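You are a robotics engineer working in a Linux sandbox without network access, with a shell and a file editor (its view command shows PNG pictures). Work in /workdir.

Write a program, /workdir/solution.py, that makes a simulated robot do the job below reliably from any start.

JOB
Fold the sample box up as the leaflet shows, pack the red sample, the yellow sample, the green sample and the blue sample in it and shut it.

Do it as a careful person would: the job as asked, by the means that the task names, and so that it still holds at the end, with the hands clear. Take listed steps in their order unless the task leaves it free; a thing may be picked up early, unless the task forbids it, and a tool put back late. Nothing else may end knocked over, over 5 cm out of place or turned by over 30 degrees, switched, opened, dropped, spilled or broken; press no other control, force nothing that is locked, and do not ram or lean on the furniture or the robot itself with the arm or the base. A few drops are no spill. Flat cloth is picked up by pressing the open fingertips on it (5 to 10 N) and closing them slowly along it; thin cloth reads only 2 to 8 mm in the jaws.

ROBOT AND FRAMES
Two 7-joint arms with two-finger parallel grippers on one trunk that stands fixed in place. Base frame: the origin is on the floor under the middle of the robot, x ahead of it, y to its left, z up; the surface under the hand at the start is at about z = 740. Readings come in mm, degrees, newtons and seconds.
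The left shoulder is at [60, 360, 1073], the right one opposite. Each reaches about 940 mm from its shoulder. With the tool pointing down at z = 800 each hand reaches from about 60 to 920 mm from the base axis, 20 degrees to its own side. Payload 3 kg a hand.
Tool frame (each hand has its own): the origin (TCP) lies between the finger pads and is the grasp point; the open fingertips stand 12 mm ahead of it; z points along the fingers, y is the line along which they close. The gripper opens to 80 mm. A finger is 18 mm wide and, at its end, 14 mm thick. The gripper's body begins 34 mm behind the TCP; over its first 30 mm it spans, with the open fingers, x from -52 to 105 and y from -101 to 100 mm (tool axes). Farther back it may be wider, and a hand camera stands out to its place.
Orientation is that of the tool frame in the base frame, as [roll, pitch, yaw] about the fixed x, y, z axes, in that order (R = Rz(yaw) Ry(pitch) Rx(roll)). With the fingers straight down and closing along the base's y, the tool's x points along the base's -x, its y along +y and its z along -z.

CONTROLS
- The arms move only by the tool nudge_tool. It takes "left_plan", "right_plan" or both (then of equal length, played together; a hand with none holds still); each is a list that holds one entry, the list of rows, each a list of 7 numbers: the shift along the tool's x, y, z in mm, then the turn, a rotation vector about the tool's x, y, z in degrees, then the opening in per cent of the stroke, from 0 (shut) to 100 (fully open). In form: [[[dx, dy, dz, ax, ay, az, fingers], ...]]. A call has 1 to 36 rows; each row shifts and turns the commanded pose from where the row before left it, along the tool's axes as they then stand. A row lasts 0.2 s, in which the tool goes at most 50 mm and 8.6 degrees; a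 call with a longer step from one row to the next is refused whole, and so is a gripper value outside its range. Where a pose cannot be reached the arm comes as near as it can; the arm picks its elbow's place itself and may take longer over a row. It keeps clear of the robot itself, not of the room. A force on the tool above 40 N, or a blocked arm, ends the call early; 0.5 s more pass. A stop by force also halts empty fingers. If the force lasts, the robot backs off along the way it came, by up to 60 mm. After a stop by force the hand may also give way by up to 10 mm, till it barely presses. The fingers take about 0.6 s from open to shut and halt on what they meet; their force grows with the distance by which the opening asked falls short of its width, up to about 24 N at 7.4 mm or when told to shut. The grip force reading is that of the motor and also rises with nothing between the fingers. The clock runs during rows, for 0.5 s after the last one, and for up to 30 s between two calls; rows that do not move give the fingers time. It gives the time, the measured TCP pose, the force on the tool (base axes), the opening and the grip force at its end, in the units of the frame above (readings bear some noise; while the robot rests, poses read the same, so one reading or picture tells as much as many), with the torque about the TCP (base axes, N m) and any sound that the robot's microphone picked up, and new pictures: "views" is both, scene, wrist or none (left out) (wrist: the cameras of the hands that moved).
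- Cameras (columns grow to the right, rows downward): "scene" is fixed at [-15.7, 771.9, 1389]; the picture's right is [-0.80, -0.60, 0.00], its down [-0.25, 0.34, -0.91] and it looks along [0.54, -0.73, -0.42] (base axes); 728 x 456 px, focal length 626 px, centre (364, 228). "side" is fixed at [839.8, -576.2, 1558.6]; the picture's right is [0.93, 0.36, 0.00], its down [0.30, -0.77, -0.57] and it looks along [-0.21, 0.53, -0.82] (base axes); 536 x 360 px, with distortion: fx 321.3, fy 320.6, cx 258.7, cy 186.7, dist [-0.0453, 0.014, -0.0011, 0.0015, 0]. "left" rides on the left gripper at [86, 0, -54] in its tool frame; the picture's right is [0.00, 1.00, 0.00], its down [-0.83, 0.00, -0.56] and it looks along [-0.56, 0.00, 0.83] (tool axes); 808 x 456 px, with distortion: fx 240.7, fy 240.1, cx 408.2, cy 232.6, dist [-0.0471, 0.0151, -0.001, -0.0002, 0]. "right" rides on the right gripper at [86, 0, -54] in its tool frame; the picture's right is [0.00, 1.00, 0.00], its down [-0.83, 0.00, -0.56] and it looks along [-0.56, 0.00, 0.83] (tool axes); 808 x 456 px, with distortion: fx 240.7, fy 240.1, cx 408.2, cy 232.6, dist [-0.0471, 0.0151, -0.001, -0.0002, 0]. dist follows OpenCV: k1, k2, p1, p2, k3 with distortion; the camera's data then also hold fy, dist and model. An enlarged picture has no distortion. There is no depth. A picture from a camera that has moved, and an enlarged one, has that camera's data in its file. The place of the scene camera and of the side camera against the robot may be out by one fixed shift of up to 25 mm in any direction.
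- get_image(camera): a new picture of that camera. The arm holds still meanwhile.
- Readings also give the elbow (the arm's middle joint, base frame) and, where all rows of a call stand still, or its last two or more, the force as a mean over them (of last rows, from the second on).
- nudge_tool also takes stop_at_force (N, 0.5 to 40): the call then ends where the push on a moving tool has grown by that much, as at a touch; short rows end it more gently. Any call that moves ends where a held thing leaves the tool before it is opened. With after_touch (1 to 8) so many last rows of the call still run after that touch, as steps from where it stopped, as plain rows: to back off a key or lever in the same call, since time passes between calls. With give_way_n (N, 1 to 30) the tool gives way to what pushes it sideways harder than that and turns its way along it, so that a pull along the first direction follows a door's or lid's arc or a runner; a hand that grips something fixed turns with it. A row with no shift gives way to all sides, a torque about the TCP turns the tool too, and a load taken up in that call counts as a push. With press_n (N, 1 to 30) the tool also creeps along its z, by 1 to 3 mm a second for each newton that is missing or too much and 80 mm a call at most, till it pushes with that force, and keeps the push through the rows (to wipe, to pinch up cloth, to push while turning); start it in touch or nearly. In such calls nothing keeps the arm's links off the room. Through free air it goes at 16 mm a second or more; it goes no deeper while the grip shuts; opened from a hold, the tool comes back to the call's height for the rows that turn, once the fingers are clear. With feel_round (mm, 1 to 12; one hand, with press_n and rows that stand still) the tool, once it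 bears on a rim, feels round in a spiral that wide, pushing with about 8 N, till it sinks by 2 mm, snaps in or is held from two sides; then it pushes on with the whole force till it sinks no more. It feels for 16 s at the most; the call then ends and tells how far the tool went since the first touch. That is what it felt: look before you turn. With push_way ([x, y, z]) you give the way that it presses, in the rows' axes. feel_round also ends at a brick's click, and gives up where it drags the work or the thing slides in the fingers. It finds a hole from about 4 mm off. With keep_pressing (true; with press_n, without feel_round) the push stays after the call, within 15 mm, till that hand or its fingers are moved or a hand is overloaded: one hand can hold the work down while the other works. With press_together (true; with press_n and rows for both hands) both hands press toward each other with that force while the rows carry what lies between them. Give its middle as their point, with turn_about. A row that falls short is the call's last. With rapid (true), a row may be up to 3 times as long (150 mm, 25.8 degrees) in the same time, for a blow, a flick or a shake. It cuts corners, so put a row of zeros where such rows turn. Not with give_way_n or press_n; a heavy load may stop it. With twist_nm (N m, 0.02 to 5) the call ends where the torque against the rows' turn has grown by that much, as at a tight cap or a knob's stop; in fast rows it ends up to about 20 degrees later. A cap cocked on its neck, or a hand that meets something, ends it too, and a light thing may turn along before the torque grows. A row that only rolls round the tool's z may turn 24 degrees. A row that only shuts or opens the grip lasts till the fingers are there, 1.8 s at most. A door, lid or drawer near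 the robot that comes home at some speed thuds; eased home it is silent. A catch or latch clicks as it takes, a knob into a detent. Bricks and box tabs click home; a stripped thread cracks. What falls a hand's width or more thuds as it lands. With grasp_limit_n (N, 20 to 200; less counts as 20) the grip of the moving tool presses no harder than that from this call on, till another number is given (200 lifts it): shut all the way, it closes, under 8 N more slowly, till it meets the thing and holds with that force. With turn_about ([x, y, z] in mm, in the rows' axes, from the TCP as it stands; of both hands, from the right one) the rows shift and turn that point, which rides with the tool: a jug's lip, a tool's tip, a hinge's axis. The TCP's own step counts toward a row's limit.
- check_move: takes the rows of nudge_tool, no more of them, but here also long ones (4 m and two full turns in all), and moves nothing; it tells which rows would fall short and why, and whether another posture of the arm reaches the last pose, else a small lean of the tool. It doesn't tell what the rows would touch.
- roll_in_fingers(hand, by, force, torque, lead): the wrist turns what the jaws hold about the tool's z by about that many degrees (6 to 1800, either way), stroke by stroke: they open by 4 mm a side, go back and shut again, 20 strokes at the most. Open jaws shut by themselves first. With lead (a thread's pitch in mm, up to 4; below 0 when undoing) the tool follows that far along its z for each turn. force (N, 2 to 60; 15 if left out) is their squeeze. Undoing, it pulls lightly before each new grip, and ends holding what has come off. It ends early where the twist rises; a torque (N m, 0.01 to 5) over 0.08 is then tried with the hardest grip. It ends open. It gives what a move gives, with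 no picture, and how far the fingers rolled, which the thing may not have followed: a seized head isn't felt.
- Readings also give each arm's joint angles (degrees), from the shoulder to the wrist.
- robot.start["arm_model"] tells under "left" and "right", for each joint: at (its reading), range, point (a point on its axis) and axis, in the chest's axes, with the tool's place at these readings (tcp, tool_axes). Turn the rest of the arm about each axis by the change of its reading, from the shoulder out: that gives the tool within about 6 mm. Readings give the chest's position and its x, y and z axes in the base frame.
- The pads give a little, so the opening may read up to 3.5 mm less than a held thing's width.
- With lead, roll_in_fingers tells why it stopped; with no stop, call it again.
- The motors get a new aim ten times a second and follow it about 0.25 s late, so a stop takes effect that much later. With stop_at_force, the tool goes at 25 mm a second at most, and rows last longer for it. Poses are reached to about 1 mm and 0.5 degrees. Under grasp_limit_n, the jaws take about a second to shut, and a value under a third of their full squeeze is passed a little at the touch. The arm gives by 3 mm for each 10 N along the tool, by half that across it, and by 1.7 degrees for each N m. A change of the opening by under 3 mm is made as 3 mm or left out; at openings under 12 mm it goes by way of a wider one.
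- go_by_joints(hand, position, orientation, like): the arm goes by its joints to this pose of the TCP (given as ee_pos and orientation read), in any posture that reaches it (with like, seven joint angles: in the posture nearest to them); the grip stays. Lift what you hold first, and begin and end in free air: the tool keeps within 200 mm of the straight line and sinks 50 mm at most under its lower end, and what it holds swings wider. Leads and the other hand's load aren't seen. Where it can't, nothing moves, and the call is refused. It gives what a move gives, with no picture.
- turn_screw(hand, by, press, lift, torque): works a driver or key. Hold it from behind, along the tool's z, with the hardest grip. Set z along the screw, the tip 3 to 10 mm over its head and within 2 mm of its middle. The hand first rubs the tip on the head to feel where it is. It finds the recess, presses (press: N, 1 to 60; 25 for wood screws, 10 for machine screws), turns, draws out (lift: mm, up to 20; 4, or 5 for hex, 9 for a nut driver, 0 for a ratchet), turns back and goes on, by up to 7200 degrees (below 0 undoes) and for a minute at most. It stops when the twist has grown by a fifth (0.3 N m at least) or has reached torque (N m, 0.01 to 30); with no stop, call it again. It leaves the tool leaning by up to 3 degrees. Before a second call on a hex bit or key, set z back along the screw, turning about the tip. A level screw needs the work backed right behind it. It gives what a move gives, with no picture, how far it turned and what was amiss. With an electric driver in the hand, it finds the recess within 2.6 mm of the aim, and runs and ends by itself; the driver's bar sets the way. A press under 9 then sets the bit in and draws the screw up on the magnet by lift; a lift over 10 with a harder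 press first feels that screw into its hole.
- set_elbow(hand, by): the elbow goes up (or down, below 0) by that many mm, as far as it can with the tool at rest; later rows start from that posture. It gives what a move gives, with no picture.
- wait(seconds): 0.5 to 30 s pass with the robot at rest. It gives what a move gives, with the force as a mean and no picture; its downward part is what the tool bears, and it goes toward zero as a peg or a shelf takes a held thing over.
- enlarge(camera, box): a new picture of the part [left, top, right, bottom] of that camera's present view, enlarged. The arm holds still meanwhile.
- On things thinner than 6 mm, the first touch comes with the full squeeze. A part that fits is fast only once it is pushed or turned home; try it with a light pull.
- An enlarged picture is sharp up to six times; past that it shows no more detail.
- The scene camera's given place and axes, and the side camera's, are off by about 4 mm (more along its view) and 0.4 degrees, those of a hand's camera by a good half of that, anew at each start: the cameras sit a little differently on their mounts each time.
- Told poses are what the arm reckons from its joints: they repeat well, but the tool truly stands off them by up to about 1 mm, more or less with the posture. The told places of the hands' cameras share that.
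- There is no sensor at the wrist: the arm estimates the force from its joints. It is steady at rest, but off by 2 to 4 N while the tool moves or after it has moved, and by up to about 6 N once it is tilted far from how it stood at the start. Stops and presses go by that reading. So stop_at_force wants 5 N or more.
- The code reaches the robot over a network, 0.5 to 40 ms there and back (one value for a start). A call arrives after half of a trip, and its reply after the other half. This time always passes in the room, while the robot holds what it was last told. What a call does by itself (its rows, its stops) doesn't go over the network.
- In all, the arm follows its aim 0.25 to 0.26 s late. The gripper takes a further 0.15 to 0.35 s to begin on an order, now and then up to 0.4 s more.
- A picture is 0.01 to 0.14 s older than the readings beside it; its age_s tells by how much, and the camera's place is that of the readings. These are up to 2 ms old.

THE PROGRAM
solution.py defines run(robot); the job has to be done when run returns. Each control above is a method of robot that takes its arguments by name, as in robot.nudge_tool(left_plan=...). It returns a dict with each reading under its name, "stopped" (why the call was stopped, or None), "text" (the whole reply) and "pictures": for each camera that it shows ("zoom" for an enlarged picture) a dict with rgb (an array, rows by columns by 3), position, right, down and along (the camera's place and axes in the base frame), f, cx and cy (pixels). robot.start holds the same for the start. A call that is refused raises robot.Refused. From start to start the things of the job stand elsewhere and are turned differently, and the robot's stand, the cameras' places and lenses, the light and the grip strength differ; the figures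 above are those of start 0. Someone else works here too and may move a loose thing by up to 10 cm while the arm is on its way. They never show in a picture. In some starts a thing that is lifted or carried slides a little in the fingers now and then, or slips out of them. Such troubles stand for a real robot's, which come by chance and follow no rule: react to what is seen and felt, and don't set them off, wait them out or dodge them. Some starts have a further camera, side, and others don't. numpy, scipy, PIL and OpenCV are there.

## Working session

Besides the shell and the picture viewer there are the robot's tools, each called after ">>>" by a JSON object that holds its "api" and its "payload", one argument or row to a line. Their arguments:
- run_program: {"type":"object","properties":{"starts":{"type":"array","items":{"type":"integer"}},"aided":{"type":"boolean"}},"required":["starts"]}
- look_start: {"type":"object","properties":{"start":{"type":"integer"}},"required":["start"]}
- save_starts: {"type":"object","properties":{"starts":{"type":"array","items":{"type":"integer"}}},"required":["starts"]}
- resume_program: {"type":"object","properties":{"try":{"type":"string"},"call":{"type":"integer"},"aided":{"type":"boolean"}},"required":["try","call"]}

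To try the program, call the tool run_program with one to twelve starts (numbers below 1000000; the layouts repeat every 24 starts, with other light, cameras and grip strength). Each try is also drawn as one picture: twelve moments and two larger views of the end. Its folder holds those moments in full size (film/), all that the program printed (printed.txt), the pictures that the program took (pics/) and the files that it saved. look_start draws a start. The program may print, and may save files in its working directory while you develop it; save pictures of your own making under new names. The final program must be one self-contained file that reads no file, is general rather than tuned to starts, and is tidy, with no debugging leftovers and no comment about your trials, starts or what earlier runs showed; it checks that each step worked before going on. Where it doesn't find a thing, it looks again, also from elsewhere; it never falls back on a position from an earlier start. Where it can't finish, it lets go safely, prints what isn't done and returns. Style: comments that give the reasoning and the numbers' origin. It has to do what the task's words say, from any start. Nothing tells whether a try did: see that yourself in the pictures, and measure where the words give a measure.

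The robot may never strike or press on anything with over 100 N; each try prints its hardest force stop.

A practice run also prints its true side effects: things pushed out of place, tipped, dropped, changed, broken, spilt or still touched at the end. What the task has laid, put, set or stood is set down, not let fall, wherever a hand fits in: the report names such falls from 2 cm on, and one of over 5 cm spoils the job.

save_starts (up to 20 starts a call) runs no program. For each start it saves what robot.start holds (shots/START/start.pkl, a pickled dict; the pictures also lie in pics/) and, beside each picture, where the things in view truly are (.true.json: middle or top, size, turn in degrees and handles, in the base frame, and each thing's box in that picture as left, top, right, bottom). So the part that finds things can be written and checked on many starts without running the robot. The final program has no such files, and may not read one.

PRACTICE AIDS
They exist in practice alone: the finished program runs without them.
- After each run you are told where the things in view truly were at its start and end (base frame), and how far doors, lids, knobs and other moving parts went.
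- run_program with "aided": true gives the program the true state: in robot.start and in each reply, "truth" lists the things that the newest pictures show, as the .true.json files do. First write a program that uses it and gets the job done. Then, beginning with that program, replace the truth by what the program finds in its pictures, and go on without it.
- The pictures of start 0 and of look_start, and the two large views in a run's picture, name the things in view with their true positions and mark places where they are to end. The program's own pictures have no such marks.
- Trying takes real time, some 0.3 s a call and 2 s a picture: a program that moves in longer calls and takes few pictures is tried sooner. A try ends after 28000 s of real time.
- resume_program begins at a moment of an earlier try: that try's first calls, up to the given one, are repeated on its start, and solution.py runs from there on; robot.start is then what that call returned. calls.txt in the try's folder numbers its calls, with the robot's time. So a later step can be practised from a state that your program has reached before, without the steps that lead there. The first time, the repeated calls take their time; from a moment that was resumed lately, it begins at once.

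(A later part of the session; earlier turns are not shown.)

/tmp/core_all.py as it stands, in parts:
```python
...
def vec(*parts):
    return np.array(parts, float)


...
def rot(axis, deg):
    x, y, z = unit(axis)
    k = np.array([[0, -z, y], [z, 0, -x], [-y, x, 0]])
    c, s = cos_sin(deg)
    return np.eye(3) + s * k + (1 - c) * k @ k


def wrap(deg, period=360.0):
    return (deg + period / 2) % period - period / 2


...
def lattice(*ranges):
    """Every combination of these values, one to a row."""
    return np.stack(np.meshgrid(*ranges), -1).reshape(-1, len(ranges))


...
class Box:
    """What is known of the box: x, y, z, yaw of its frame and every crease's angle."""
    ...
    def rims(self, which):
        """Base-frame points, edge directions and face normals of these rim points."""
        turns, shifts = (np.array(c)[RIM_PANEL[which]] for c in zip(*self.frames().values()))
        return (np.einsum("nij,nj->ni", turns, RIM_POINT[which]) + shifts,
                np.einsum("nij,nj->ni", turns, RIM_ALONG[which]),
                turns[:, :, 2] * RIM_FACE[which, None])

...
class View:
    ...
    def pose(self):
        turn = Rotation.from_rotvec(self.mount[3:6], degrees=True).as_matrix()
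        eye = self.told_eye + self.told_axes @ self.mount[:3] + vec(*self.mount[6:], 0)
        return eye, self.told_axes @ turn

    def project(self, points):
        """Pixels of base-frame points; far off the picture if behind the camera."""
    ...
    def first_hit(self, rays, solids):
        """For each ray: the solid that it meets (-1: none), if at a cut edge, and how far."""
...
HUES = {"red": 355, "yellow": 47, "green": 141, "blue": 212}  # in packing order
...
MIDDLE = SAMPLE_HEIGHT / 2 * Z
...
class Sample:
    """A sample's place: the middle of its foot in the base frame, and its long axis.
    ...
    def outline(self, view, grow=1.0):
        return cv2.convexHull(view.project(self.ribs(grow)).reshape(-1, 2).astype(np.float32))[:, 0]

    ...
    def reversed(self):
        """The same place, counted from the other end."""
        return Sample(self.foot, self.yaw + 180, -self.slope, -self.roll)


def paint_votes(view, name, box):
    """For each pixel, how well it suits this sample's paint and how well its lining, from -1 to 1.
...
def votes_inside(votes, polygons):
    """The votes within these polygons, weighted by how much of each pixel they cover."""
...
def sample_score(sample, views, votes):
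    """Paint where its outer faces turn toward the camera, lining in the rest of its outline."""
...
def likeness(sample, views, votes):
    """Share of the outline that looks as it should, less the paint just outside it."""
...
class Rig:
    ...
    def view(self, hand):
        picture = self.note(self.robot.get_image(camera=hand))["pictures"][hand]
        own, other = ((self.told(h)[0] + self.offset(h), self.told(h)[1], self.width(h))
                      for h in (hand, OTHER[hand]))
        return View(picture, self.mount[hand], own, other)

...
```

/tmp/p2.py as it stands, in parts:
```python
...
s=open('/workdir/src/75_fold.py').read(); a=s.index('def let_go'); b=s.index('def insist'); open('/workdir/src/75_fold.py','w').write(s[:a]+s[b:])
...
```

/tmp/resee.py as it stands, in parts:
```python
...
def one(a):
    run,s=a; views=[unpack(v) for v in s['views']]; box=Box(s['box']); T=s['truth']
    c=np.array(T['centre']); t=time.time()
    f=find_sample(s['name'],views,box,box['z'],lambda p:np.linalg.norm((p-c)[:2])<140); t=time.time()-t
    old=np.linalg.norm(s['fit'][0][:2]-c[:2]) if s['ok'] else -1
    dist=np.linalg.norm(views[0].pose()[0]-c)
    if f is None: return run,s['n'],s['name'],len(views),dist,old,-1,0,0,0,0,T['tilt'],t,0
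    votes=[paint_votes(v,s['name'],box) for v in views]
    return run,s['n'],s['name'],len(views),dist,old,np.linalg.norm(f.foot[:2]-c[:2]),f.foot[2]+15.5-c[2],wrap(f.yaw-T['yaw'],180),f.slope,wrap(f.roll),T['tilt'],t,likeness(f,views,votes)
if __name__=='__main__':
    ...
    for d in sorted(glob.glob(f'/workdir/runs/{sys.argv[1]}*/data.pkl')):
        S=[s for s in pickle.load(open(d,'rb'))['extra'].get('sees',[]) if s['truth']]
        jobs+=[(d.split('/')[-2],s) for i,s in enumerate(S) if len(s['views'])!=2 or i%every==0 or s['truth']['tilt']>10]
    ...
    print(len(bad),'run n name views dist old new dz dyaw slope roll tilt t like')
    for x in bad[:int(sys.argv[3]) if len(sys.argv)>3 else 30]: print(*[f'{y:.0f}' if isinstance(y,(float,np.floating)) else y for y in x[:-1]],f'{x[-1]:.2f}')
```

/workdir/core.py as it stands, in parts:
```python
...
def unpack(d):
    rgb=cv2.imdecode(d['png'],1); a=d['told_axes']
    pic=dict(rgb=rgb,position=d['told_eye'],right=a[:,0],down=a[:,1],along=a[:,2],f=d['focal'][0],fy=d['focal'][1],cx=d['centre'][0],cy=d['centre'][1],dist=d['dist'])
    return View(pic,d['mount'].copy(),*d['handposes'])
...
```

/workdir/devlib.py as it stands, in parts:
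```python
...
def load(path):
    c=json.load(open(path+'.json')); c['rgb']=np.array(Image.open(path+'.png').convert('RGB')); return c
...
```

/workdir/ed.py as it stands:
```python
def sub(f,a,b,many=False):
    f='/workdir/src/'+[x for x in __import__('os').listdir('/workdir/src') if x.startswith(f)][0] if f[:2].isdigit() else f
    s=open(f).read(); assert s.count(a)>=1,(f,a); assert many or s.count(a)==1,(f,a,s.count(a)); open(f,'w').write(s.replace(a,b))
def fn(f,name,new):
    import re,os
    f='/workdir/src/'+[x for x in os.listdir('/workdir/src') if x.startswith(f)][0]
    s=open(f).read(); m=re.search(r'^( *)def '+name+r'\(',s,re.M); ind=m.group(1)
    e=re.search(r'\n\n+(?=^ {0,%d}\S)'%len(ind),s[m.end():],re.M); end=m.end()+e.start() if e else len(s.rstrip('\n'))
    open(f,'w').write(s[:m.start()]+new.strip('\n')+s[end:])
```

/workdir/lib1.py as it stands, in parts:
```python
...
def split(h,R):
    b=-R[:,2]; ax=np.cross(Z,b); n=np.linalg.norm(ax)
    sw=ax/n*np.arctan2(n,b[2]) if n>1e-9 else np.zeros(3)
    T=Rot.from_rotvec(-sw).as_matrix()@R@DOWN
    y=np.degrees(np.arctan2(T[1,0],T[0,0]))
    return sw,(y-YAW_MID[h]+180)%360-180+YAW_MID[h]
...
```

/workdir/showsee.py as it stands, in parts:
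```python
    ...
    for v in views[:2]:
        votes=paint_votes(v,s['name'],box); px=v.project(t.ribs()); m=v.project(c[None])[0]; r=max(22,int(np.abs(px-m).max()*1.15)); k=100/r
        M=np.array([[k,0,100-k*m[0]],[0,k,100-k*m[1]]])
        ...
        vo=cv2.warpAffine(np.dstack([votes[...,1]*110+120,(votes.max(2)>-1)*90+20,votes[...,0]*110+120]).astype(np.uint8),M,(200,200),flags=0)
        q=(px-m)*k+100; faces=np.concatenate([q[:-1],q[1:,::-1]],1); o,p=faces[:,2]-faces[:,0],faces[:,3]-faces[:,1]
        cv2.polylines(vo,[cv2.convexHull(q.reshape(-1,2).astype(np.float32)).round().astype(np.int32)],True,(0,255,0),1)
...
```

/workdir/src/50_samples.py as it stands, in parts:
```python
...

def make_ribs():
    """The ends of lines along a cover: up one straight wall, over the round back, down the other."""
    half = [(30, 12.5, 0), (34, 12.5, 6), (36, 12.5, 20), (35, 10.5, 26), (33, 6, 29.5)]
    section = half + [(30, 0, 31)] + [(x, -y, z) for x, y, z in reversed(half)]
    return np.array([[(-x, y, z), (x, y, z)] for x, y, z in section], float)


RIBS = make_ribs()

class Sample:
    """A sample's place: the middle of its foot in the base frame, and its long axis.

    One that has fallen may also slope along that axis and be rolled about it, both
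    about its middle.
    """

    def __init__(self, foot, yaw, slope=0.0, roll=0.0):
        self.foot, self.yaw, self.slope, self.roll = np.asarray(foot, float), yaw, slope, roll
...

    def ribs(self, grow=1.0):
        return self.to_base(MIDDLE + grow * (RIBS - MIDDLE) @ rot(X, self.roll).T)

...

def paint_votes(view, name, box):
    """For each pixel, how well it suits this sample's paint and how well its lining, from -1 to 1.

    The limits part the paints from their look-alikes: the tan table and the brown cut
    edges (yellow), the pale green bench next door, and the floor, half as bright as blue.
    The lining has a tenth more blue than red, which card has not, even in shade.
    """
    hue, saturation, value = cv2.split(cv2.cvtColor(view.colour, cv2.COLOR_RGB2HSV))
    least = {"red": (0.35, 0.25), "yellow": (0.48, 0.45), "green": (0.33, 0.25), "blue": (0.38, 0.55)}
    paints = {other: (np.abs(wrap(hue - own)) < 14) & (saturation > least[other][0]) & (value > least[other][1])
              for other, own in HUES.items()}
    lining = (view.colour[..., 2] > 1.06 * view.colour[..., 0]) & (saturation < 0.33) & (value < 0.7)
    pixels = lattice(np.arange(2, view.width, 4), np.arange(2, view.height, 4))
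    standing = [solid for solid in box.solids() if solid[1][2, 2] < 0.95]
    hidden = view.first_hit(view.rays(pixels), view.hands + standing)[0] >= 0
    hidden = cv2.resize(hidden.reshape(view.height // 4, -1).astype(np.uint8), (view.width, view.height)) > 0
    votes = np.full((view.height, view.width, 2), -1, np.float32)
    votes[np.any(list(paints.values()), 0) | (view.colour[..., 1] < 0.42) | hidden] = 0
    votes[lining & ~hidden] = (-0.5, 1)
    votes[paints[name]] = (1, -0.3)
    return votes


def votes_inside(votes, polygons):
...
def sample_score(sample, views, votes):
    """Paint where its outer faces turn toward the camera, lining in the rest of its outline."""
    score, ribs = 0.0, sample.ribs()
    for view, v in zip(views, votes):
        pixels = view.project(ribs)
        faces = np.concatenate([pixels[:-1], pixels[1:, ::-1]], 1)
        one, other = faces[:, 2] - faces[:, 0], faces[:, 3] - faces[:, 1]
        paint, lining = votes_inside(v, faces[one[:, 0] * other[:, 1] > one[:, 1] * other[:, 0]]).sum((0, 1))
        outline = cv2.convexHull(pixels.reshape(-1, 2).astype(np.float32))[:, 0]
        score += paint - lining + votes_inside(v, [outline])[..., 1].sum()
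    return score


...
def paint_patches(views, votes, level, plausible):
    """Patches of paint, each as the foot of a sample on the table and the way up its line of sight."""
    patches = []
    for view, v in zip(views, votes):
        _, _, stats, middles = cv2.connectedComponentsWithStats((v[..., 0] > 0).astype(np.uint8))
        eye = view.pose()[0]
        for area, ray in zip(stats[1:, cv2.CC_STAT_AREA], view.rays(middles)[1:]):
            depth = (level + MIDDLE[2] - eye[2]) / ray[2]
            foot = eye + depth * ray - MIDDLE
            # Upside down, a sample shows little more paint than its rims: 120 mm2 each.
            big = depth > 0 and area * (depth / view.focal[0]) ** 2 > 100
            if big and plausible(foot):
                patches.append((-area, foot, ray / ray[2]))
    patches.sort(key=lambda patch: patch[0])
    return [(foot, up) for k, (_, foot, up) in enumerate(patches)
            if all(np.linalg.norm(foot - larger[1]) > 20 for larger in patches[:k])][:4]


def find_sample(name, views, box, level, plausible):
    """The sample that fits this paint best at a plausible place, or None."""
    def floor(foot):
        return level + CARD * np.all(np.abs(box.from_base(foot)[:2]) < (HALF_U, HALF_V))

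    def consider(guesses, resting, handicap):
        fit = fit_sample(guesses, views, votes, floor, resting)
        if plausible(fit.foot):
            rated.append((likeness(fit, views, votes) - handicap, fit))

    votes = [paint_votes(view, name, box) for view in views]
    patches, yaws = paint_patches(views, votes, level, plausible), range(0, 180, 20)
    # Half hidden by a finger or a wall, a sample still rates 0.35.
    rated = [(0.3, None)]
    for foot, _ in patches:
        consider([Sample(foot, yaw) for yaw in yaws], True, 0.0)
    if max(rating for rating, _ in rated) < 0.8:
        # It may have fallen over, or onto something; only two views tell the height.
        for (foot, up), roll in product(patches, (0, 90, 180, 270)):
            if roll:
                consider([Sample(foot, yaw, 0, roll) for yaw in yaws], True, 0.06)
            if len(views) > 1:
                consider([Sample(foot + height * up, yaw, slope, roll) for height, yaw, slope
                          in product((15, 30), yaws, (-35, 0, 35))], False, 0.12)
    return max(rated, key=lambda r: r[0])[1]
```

View /tmp/a.png

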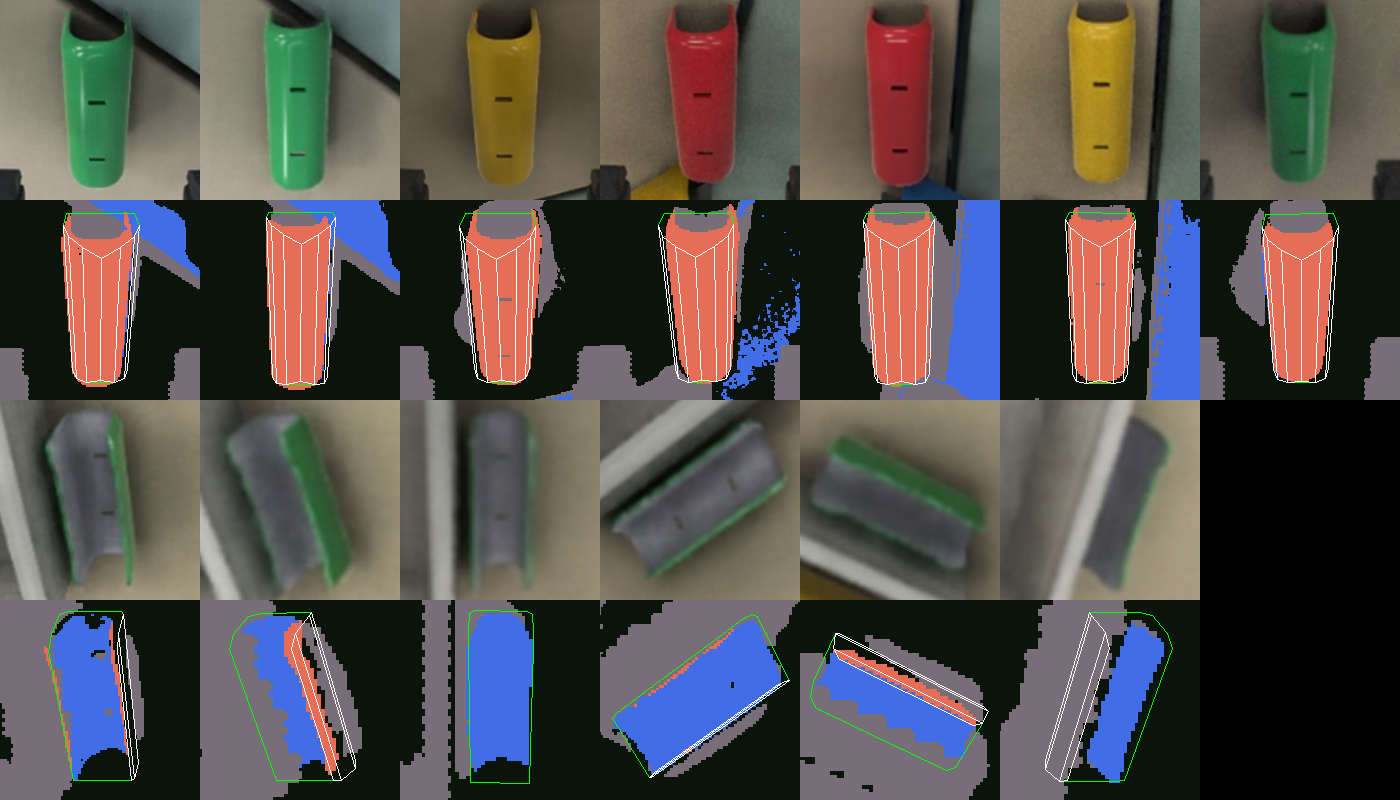

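```bash
cd /workdir; cat ed.py; python3 - <<'E'
from ed import *
sub('50','''    half = [(30, 12.5, 0), (34, 12.5, 6), (36, 12.5, 20), (35, 10.5, 26), (33, 6, 29.5)]
    section = half + [(30, 0, 31)] + [(x, -y, z) for x, y, z in reversed(half)]
''','''    half = [(32, 12.5, 0), (35.5, 12.3, 8), (36, 11.8, 20), (35.5, 9.5, 27), (34.5, 4, 30.7)]
    section = half + [(x, -y, z) for x, y, z in reversed(half)]
''')
fn('50','paint_votes','''def paint_votes(view, name, box):
    """For each pixel, how well it suits this sample's paint and how well its lining, from -1 to 1.

    The limits part the paints from their look-alikes: the tan table and the brown cut
    edges (yellow), the pale green bench next door, and the floor, half as bright as blue.
    The lining has a tenth more blue than red, which card has not, even in shade.
    """
    hue, saturation, value = cv2.split(cv2.cvtColor(view.colour, cv2.COLOR_RGB2HSV))
    red, green, blue = cv2.split(view.colour)
    limits = {"red": (14, 0.35, 0.25), "yellow": (14, 0.48, 0.45), "green": (28, 0.33, 0.25), "blue": (14, 0.38, 0.55)}
    paints = {other: (np.abs(wrap(hue - HUES[other])) < spread) & (saturation > vivid) & (value > bright)
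              for other, (spread, vivid, bright) in limits.items()}
    lining = (blue > 1.06 * red) & (blue > 1.02 * green) & (saturation < 0.33) & (value < 0.7)
    rays = view.rays(lattice(np.arange(2, view.width, 4), np.arange(2, view.height, 4)))
    standing = [solid for solid in box.solids() if solid[1][2, 2] < 0.95]
    hand, wall = (np.kron(view.first_hit(rays, solids)[0].reshape(view.height // 4, -1) >= 0, np.ones((4, 4), bool))
                  for solids in (view.hands, standing))
    votes = np.full((view.height, view.width, 2), -1, np.float32)
    votes[np.any(list(paints.values()), 0) | (green < 0.42) | hand | wall] = 0
    votes[lining & ~hand] = (-0.5, 1)
    votes[paints[name]] = (1, -0.3)
    return votes
''')
sub('50','''    """Paint where its outer faces turn toward the camera, lining in the rest of its outline."""''','''    """Paint is due where its outer faces show, lining where only inner ones do."""''')
sub('50','''        outline = cv2.convexHull(pixels.reshape(-1, 2).astype(np.float32))[:, 0]
        score += paint - lining + votes_inside(v, [outline])[..., 1].sum()''','''        score += paint - lining + votes_inside(v, faces)[..., 1].sum()''')
E
time python3 resee.py 073 7
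```

```text
def sub(f,a,b,many=False):
    f='/workdir/src/'+[x for x in __import__('os').listdir('/workdir/src') if x.startswith(f)][0] if f[:2].isdigit() else f
    s=open(f).read(); assert s.count(a)>=1,(f,a); assert many or s.count(a)==1,(f,a,s.count(a)); open(f,'w').write(s.replace(a,b))
def fn(f,name,new):
    import re,os
    f='/workdir/src/'+[x for x in os.listdir('/workdir/src') if x.startswith(f)][0]
    s=open(f).read(); m=re.search(r'^( *)def '+name+r'\(',s,re.M); ind=m.group(1)
    e=re.search(r'\n\n+(?=^ {0,%d}\S)'%len(ind),s[m.end():],re.M); end=m.end()+e.start() if e else len(s.rstrip('\n'))
    open(f,'w').write(s[:m.start()]+new.strip('\n')+s[end:])
0 200 78 old none 0 [2.5  4.57 7.7 ] new none 0 [3.03 5.01 6.31] posture wrong 0 time [0.24 0.5 ] like [0.7  0.78 0.83]
200 400 6 old none 0 [2.35 5.01 7.08] new none 0 [3.2  5.1  5.47] posture wrong 0 time [0.77 1.32] like [0.53 0.61 0.85]
400 900 102 old none 2 [ 2.76  5.86 32.54] new none 1 [ 3.    8.55 35.21] posture wrong 3 time [0.85 2.96] like [0.44 0.69 0.84]
24 run n name views dist old new dz dyaw slope roll tilt t like
073_start11 28 green 4 722 2 6 1 2 0 0 0 2 0.42
073_start11 480 green 2 612 9 31 21 88 48 -180 0 1 0.56
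073_start11 643 green 1 224 -1 4 1 1 0 -180 180 0 0.40
073_start11 647 green 1 430 -1 2 1 2 0 -180 180 0 0.58
073_start11 651 green 1 375 -1 -1 0 0 0 0 180 0 0.00
073_start11 655 green 1 341 -1 -1 0 0 0 0 180 0 0.00
073_start11 659 green 1 380 -1 1 1 1 0 -180 180 0 0.62
073_start11 663 green 1 426 -1 -1 0 0 0 0 180 0 0.00
073_start16 195 red 2 567 -1 35 16 -4 16 -142 0 1 0.60
073_start16 263 green 2 474 12 15 0 -1 0 0 0 1 0.39
073_start16 426 green 2 492 3 7 0 1 0 0 0 1 0.55
073_start2 63 red 2 446 5 9 1 1 0 0 0 1 0.60
073_start2 143 green 2 388 2 5 1 1 0 0 0 1 0.55
073_start2 560 red 1 183 3 6 1 0 0 0 0 0 0.70
073_start2 569 red 1 137 3 6 1 0 0 0 0 0 0.72
073_start2 634 green 1 140 1 6 1 0 0 0 0 0 0.72
073_start4 28 blue 4 738 2 7 1 0 0 0 0 1 0.33
073_start4 44 blue 2 593 23 13 -2 -4 0 90 0 1 0.42
073_start4 386 blue 2 625 4 10 1 0 0 0 0 1 0.44
073_start4 607 blue 1 542 2 6 1 0 0 0 0 0 0.61
073_start4 627 blue 1 542 2 6 1 -1 0 0 0 0 0.60
073_start6 534 red 1 134 2 5 0 -1 0 0 0 0 0.73
073_start6 572 yellow 1 135 3 6 0 -0 0 0 0 0 0.74
073_start6 610 blue 1 142 2 5 0 -0 0 0 0 0 0.76
real	1m25.818s
user	2m40.317s
sys	0m0.773s
```

```bash
cd /workdir; python3 - <<'E'
from ed import *
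sub('50','''        _, _, stats, middles = cv2.connectedComponentsWithStats((v[..., 0] > 0).astype(np.uint8))''','''        paint = cv2.dilate((v[..., 0] > 0).astype(np.uint8), np.ones((3, 3)))
        _, _, stats, middles = cv2.connectedComponentsWithStats(paint)''')
sub('50','''            # Upside down, a sample shows little more paint than its rims: 120 mm2 each.
            big = depth > 0 and area * (depth / view.focal[0]) ** 2 > 100''','''            # Upside down, a sample shows little more paint than its thin rims.
            big = depth > 0 and area * (depth / view.focal[0]) ** 2 > 150''')
sub('50','False, 0.12)','False, 0.18)')
sub('resee.py',"c=np.array(T['centre']); t=time.time()","c=np.array(T['centre'])+s['off']; t=time.time()")
sub('resee.py',"        S=[s for s in pickle.load(open(d,'rb'))['extra'].get('sees',[]) if s['truth']]","        D=pickle.load(open(d,'rb')); off=np.median([[l['fit'][k]-l['truth'][k] for k in 'xy']+[0] for l in D['looks'] if l['fit'] and l['truth']] or [[0,0,0]],0)\n        S=[dict(s,off=off) for s in D['extra'].get('sees',[]) if s['truth']]")
sub('resee.py',"t,likeness(f,views,votes)","t,likeness(f,views,votes),(f.foot-c)@rot(Z,T['yaw'])*vec(np.sign((views[0].pose()[0]-c)@rot(Z,T['yaw'])@X),1,0)")
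sub('resee.py',"T['tilt'],t,0","T['tilt'],t,0,np.zeros(3)")
sub('resee.py',"'time'","'along',np.percentile([x[14][0] for x in r],[10,50,90]),'across',np.percentile([x[14][1] for x in r],[10,50,90]),'time'")
sub('resee.py',"x[:-1]],f'{x[-1]:.2f}')","x[:-2]],f'{x[-2]:.2f}')")
E
time python3 resee.py 073 7
```

```text
0 200 78 old none 0 [1.26 3.32 6.29] new none 0 [2.7  3.65 5.01] posture wrong 0 along [1.41 2.65 3.59] across [-0.85 -0.09  0.9 ] time [0.25 0.46] like [0.71 0.78 0.83]
200 400 6 old none 0 [1.65 3.14 3.94] new none 0 [2.25 3.88 5.23] posture wrong 0 along [0.05 2.05 3.81] across [0.24 0.7  1.15] time [0.78 1.44] like [0.52 0.61 0.86]
400 900 102 old none 2 [ 1.69  4.66 33.47] new none 1 [ 1.82  6.17 33.77] posture wrong 3 along [-0.82  1.02  5.21] across [-2.39 -0.17  1.44] time [0.92 3.22] like [0.44 0.69 0.84]
18 run n name views dist old new dz dyaw slope roll tilt t like
073_start11 28 green 4 723 2 8 1 2 0 0 0 3 0.42
073_start11 417 red 2 547 2 5 1 0 0 0 0 1 0.55
073_start11 480 green 2 613 8 31 21 88 48 -180 0 2 0.56
073_start11 635 green 1 138 0 5 1 0 0 0 0 0 0.72
073_start11 643 green 1 225 -1 4 1 1 0 -180 180 1 0.40
073_start11 647 green 1 430 -1 3 1 2 0 -180 180 0 0.58
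073_start11 651 green 1 375 -1 -1 0 0 0 0 180 0 0.00
073_start11 655 green 1 341 -1 3 1 -0 0 -180 180 0 0.57
073_start11 659 green 1 380 -1 0 1 2 0 -180 180 0 0.62
073_start11 663 green 1 427 -1 -1 0 0 0 0 180 0 0.00
073_start16 195 red 2 566 -1 34 16 -4 17 -137 0 1 0.59
073_start16 426 green 2 491 2 5 0 1 0 0 0 1 0.55
073_start2 63 red 2 443 2 6 1 1 0 0 0 1 0.59
073_start2 85 blue 2 454 3 7 1 1 0 0 0 1 0.50
073_start2 267 blue 2 454 4 7 1 0 0 0 0 1 0.48
073_start2 431 blue 2 476 2 6 1 0 0 0 0 1 0.53
073_start4 44 blue 2 592 24 6 -2 7 0 90 0 1 0.37
073_start4 386 blue 2 624 5 8 1 0 0 0 0 1 0.45
real	1m35.201s
user	2m58.466s
sys	0m0.950s
```

```bash
cd /workdir; cat > /tmp/tune.py <<'E'
import sys; sys.path.insert(0,'/workdir')
import core; from core import *
data=[]
for d in sorted(glob.glob('/workdir/runs/073*/data.pkl')):
    D=pickle.load(open(d,'rb')); off=np.median([[l['fit'][k]-l['truth'][k] for k in 'xy']+[0] for l in D['looks'] if l['fit'] and l['truth']],0)
    for s in D['extra']['sees']:
        T=s['truth']
        if T and len(s['views'])==1:
            v=unpack(s['views'][0]); c=np.array(T['centre'])+off; box=Box(s['box'])
            if np.linalg.norm(v.pose()[0]-c)<440:
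                c[2]=box['z']+15.5+3*(T['centre'][2]>757)
                data.append((Sample(c-MIDDLE,T['yaw'],0,T['tilt']),v,paint_votes(v,s['name'],box),np.linalg.norm(v.pose()[0]-c)**2))
H=np.array([(32, 12.5, 0), (35.5, 12.3, 8), (36, 11.8, 20), (35.5, 9.5, 27), (34.5, 4, 30.7)])
def sc(H):
    sec=[tuple(h) for h in H]+[(x,-y,z) for x,y,z in H[::-1]]
    core.RIBS=np.array([[(-x,y,z),(x,y,z)] for x,y,z in sec])
    return sum(sample_score(s,[v],[vo])*w for s,v,vo,w in data)/1e9
b=sc(H); print(len(data),b)
for st in (2,1,.5):
    for _ in range(2):
        for i in range(5):
            for j in range(3):
                for s in(-1,1):
                    G=H.copy(); G[i,j]+=s*st
                    if G[i,1]>12.5 or not 0<=G[i,2]<=31.2 or G[i,0]>37.1: continue
                    x=sc(G)
                    if x>b: H,b=G,x
print(H,b)
E
python3 /tmp/tune.py
```

```text
87 7.0407298017653055
[[29.5 12.5  5.5]
 [33.5  9.8  3. ]
 [33.5 11.8 23. ]
 [37.   7.5 25. ]
 [36.5  0.5 28.2]] 7.486356238274885
```

```bash
cd /workdir; python3 - <<'E'
from ed import *
sub('50','[(32, 12.5, 0), (35.5, 12.3, 8), (36, 11.8, 20), (35.5, 9.5, 27), (34.5, 4, 30.7)]','[(30, 12.5, 0), (33, 12.2, 6), (34.5, 11.8, 21), (36, 8.5, 26.5), (36, 3, 30)]')
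E
time python3 resee.py 073 14 8
```

```text
0 200 78 old none 0 [1.26 3.32 6.29] new none 0 [2.02 2.97 4.05] posture wrong 0 along [0.71 1.86 2.68] across [-0.83 -0.06  1.17] time [0.15 0.45] like [0.76 0.83 0.88]
200 400 3 old none 0 [2.34 3.62 3.94] new none 0 [1.58 2.75 3.05] posture wrong 0 along [-0.31  1.11  2.62] across [0.6  0.8  1.06] time [0.18 0.29] like [0.74 0.88 0.88]
400 900 71 old none 1 [ 1.48  3.17 15.57] new none 0 [ 2.21  4.66 36.84] posture wrong 2 along [-1.11  0.79  4.06] across [-2.04 -0.28  2.18] time [0.37 3.47] like [0.54 0.76 0.85]
9 run n name views dist old new dz dyaw slope roll tilt t like
073_start11 28 green 4 723 2 6 1 1 0 0 0 3 0.47
073_start11 643 green 1 225 -1 3 -0 1 0 -180 180 1 0.39
073_start11 647 green 1 430 -1 3 -0 2 0 -180 180 0 0.59
073_start11 651 green 1 375 -1 -1 0 0 0 0 180 0 0.00
073_start11 655 green 1 341 -1 3 -0 -0 0 -180 180 0 0.60
073_start11 659 green 1 380 -1 0 -0 1 0 -180 180 0 0.64
073_start11 663 green 1 427 -1 -1 0 0 0 0 180 0 0.00
073_start16 195 red 2 566 -1 37 16 11 8 -139 0 1 0.63
real	1m0.091s
user	1m56.785s
sys	0m0.536s
```

```bash
cd /workdir; python3 - <<'E'
from ed import *
s=open('src/50_samples.py').read()
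a=s.index('def make_ribs'); b=s.index('class Sample')
s=s[:a]+'''def make_shell():
    """A cover's painted faces as quadrilaterals: its walls and round back, then its rims."""
    half = [(30, 12.5, 0), (33, 12.2, 6), (34.5, 11.8, 21), (36, 8.5, 26.5), (36, 3, 30)]
    outer = np.array(half + [(x, -y, z) for x, y, z in reversed(half)])
    inner, other_end = outer * (1, 0.82, 0.92), vec(-1, 1, 1)
    ribs = [(inner * other_end, outer * other_end), (outer * other_end, outer), (outer, inner)]
    faces = [(a[k], b[k], b[k + 1], a[k + 1]) for a, b in ribs for k in range(len(outer) - 1)]
    faces += [(a * other_end, a, b, b * other_end) for a, b in ((inner[0], outer[0]), (outer[-1], inner[-1]))]
    return np.array(faces)


SHELL = make_shell()


'''+s[b:]
s=s.replace('def ribs(','def faces(').replace('.ribs(','.faces(').replace('(RIBS - MIDDLE)','(SHELL - MIDDLE)')
s=s.replace('''    score, ribs = 0.0, sample.faces()
''','''    score, shell = 0.0, sample.faces()
''').replace('''        pixels = view.project(ribs)
        faces = np.concatenate([pixels[:-1], pixels[1:, ::-1]], 1)
''','''        faces = view.project(shell)
''')
open('src/50_samples.py','w').write(s)
sub('showsee.py',"px=v.project(t.ribs())","px=v.project(t.faces())")
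sub('showsee.py',"faces=np.concatenate([q[:-1],q[1:,::-1]],1);","faces=q;")
E
time python3 resee.py 073 14 8
```

```text
0 200 78 old none 0 [1.26 3.32 6.29] new none 0 [1.54 2.56 3.72] posture wrong 0 along [-0.22  1.28  2.41] across [-0.88 -0.05  1.03] time [0.16 0.55] like [0.77 0.84 0.87]
200 400 3 old none 0 [2.34 3.62 3.94] new none 0 [1.7  1.83 1.86] posture wrong 0 along [-0.31  1.12  1.7 ] across [0.31 0.8  1.18] time [0.22 0.4 ] like [0.76 0.88 0.88]
400 900 71 old none 1 [ 1.48  3.17 15.57] new none 0 [ 1.87  3.57 33.43] posture wrong 1 along [-1.65  0.79  3.34] across [-2.07 -0.34  2.15] time [0.39 3.71] like [0.55 0.77 0.85]
7 run n name views dist old new dz dyaw slope roll tilt t like
073_start11 643 green 1 225 -1 2 -0 0 0 -180 180 1 0.38
073_start11 647 green 1 430 -1 2 -0 2 0 -180 180 0 0.61
073_start11 651 green 1 375 -1 -1 0 0 0 0 180 0 0.00
073_start11 655 green 1 341 -1 1 -0 1 0 -180 180 0 0.55
073_start11 659 green 1 380 -1 1 -0 2 0 -180 180 0 0.64
073_start11 663 green 1 427 -1 -1 0 0 0 0 180 0 0.00
073_start16 195 red 2 566 -1 33 14 -7 17 -116 0 1 0.62
real	1m6.273s
user	2m8.944s
sys	0m0.584s
```

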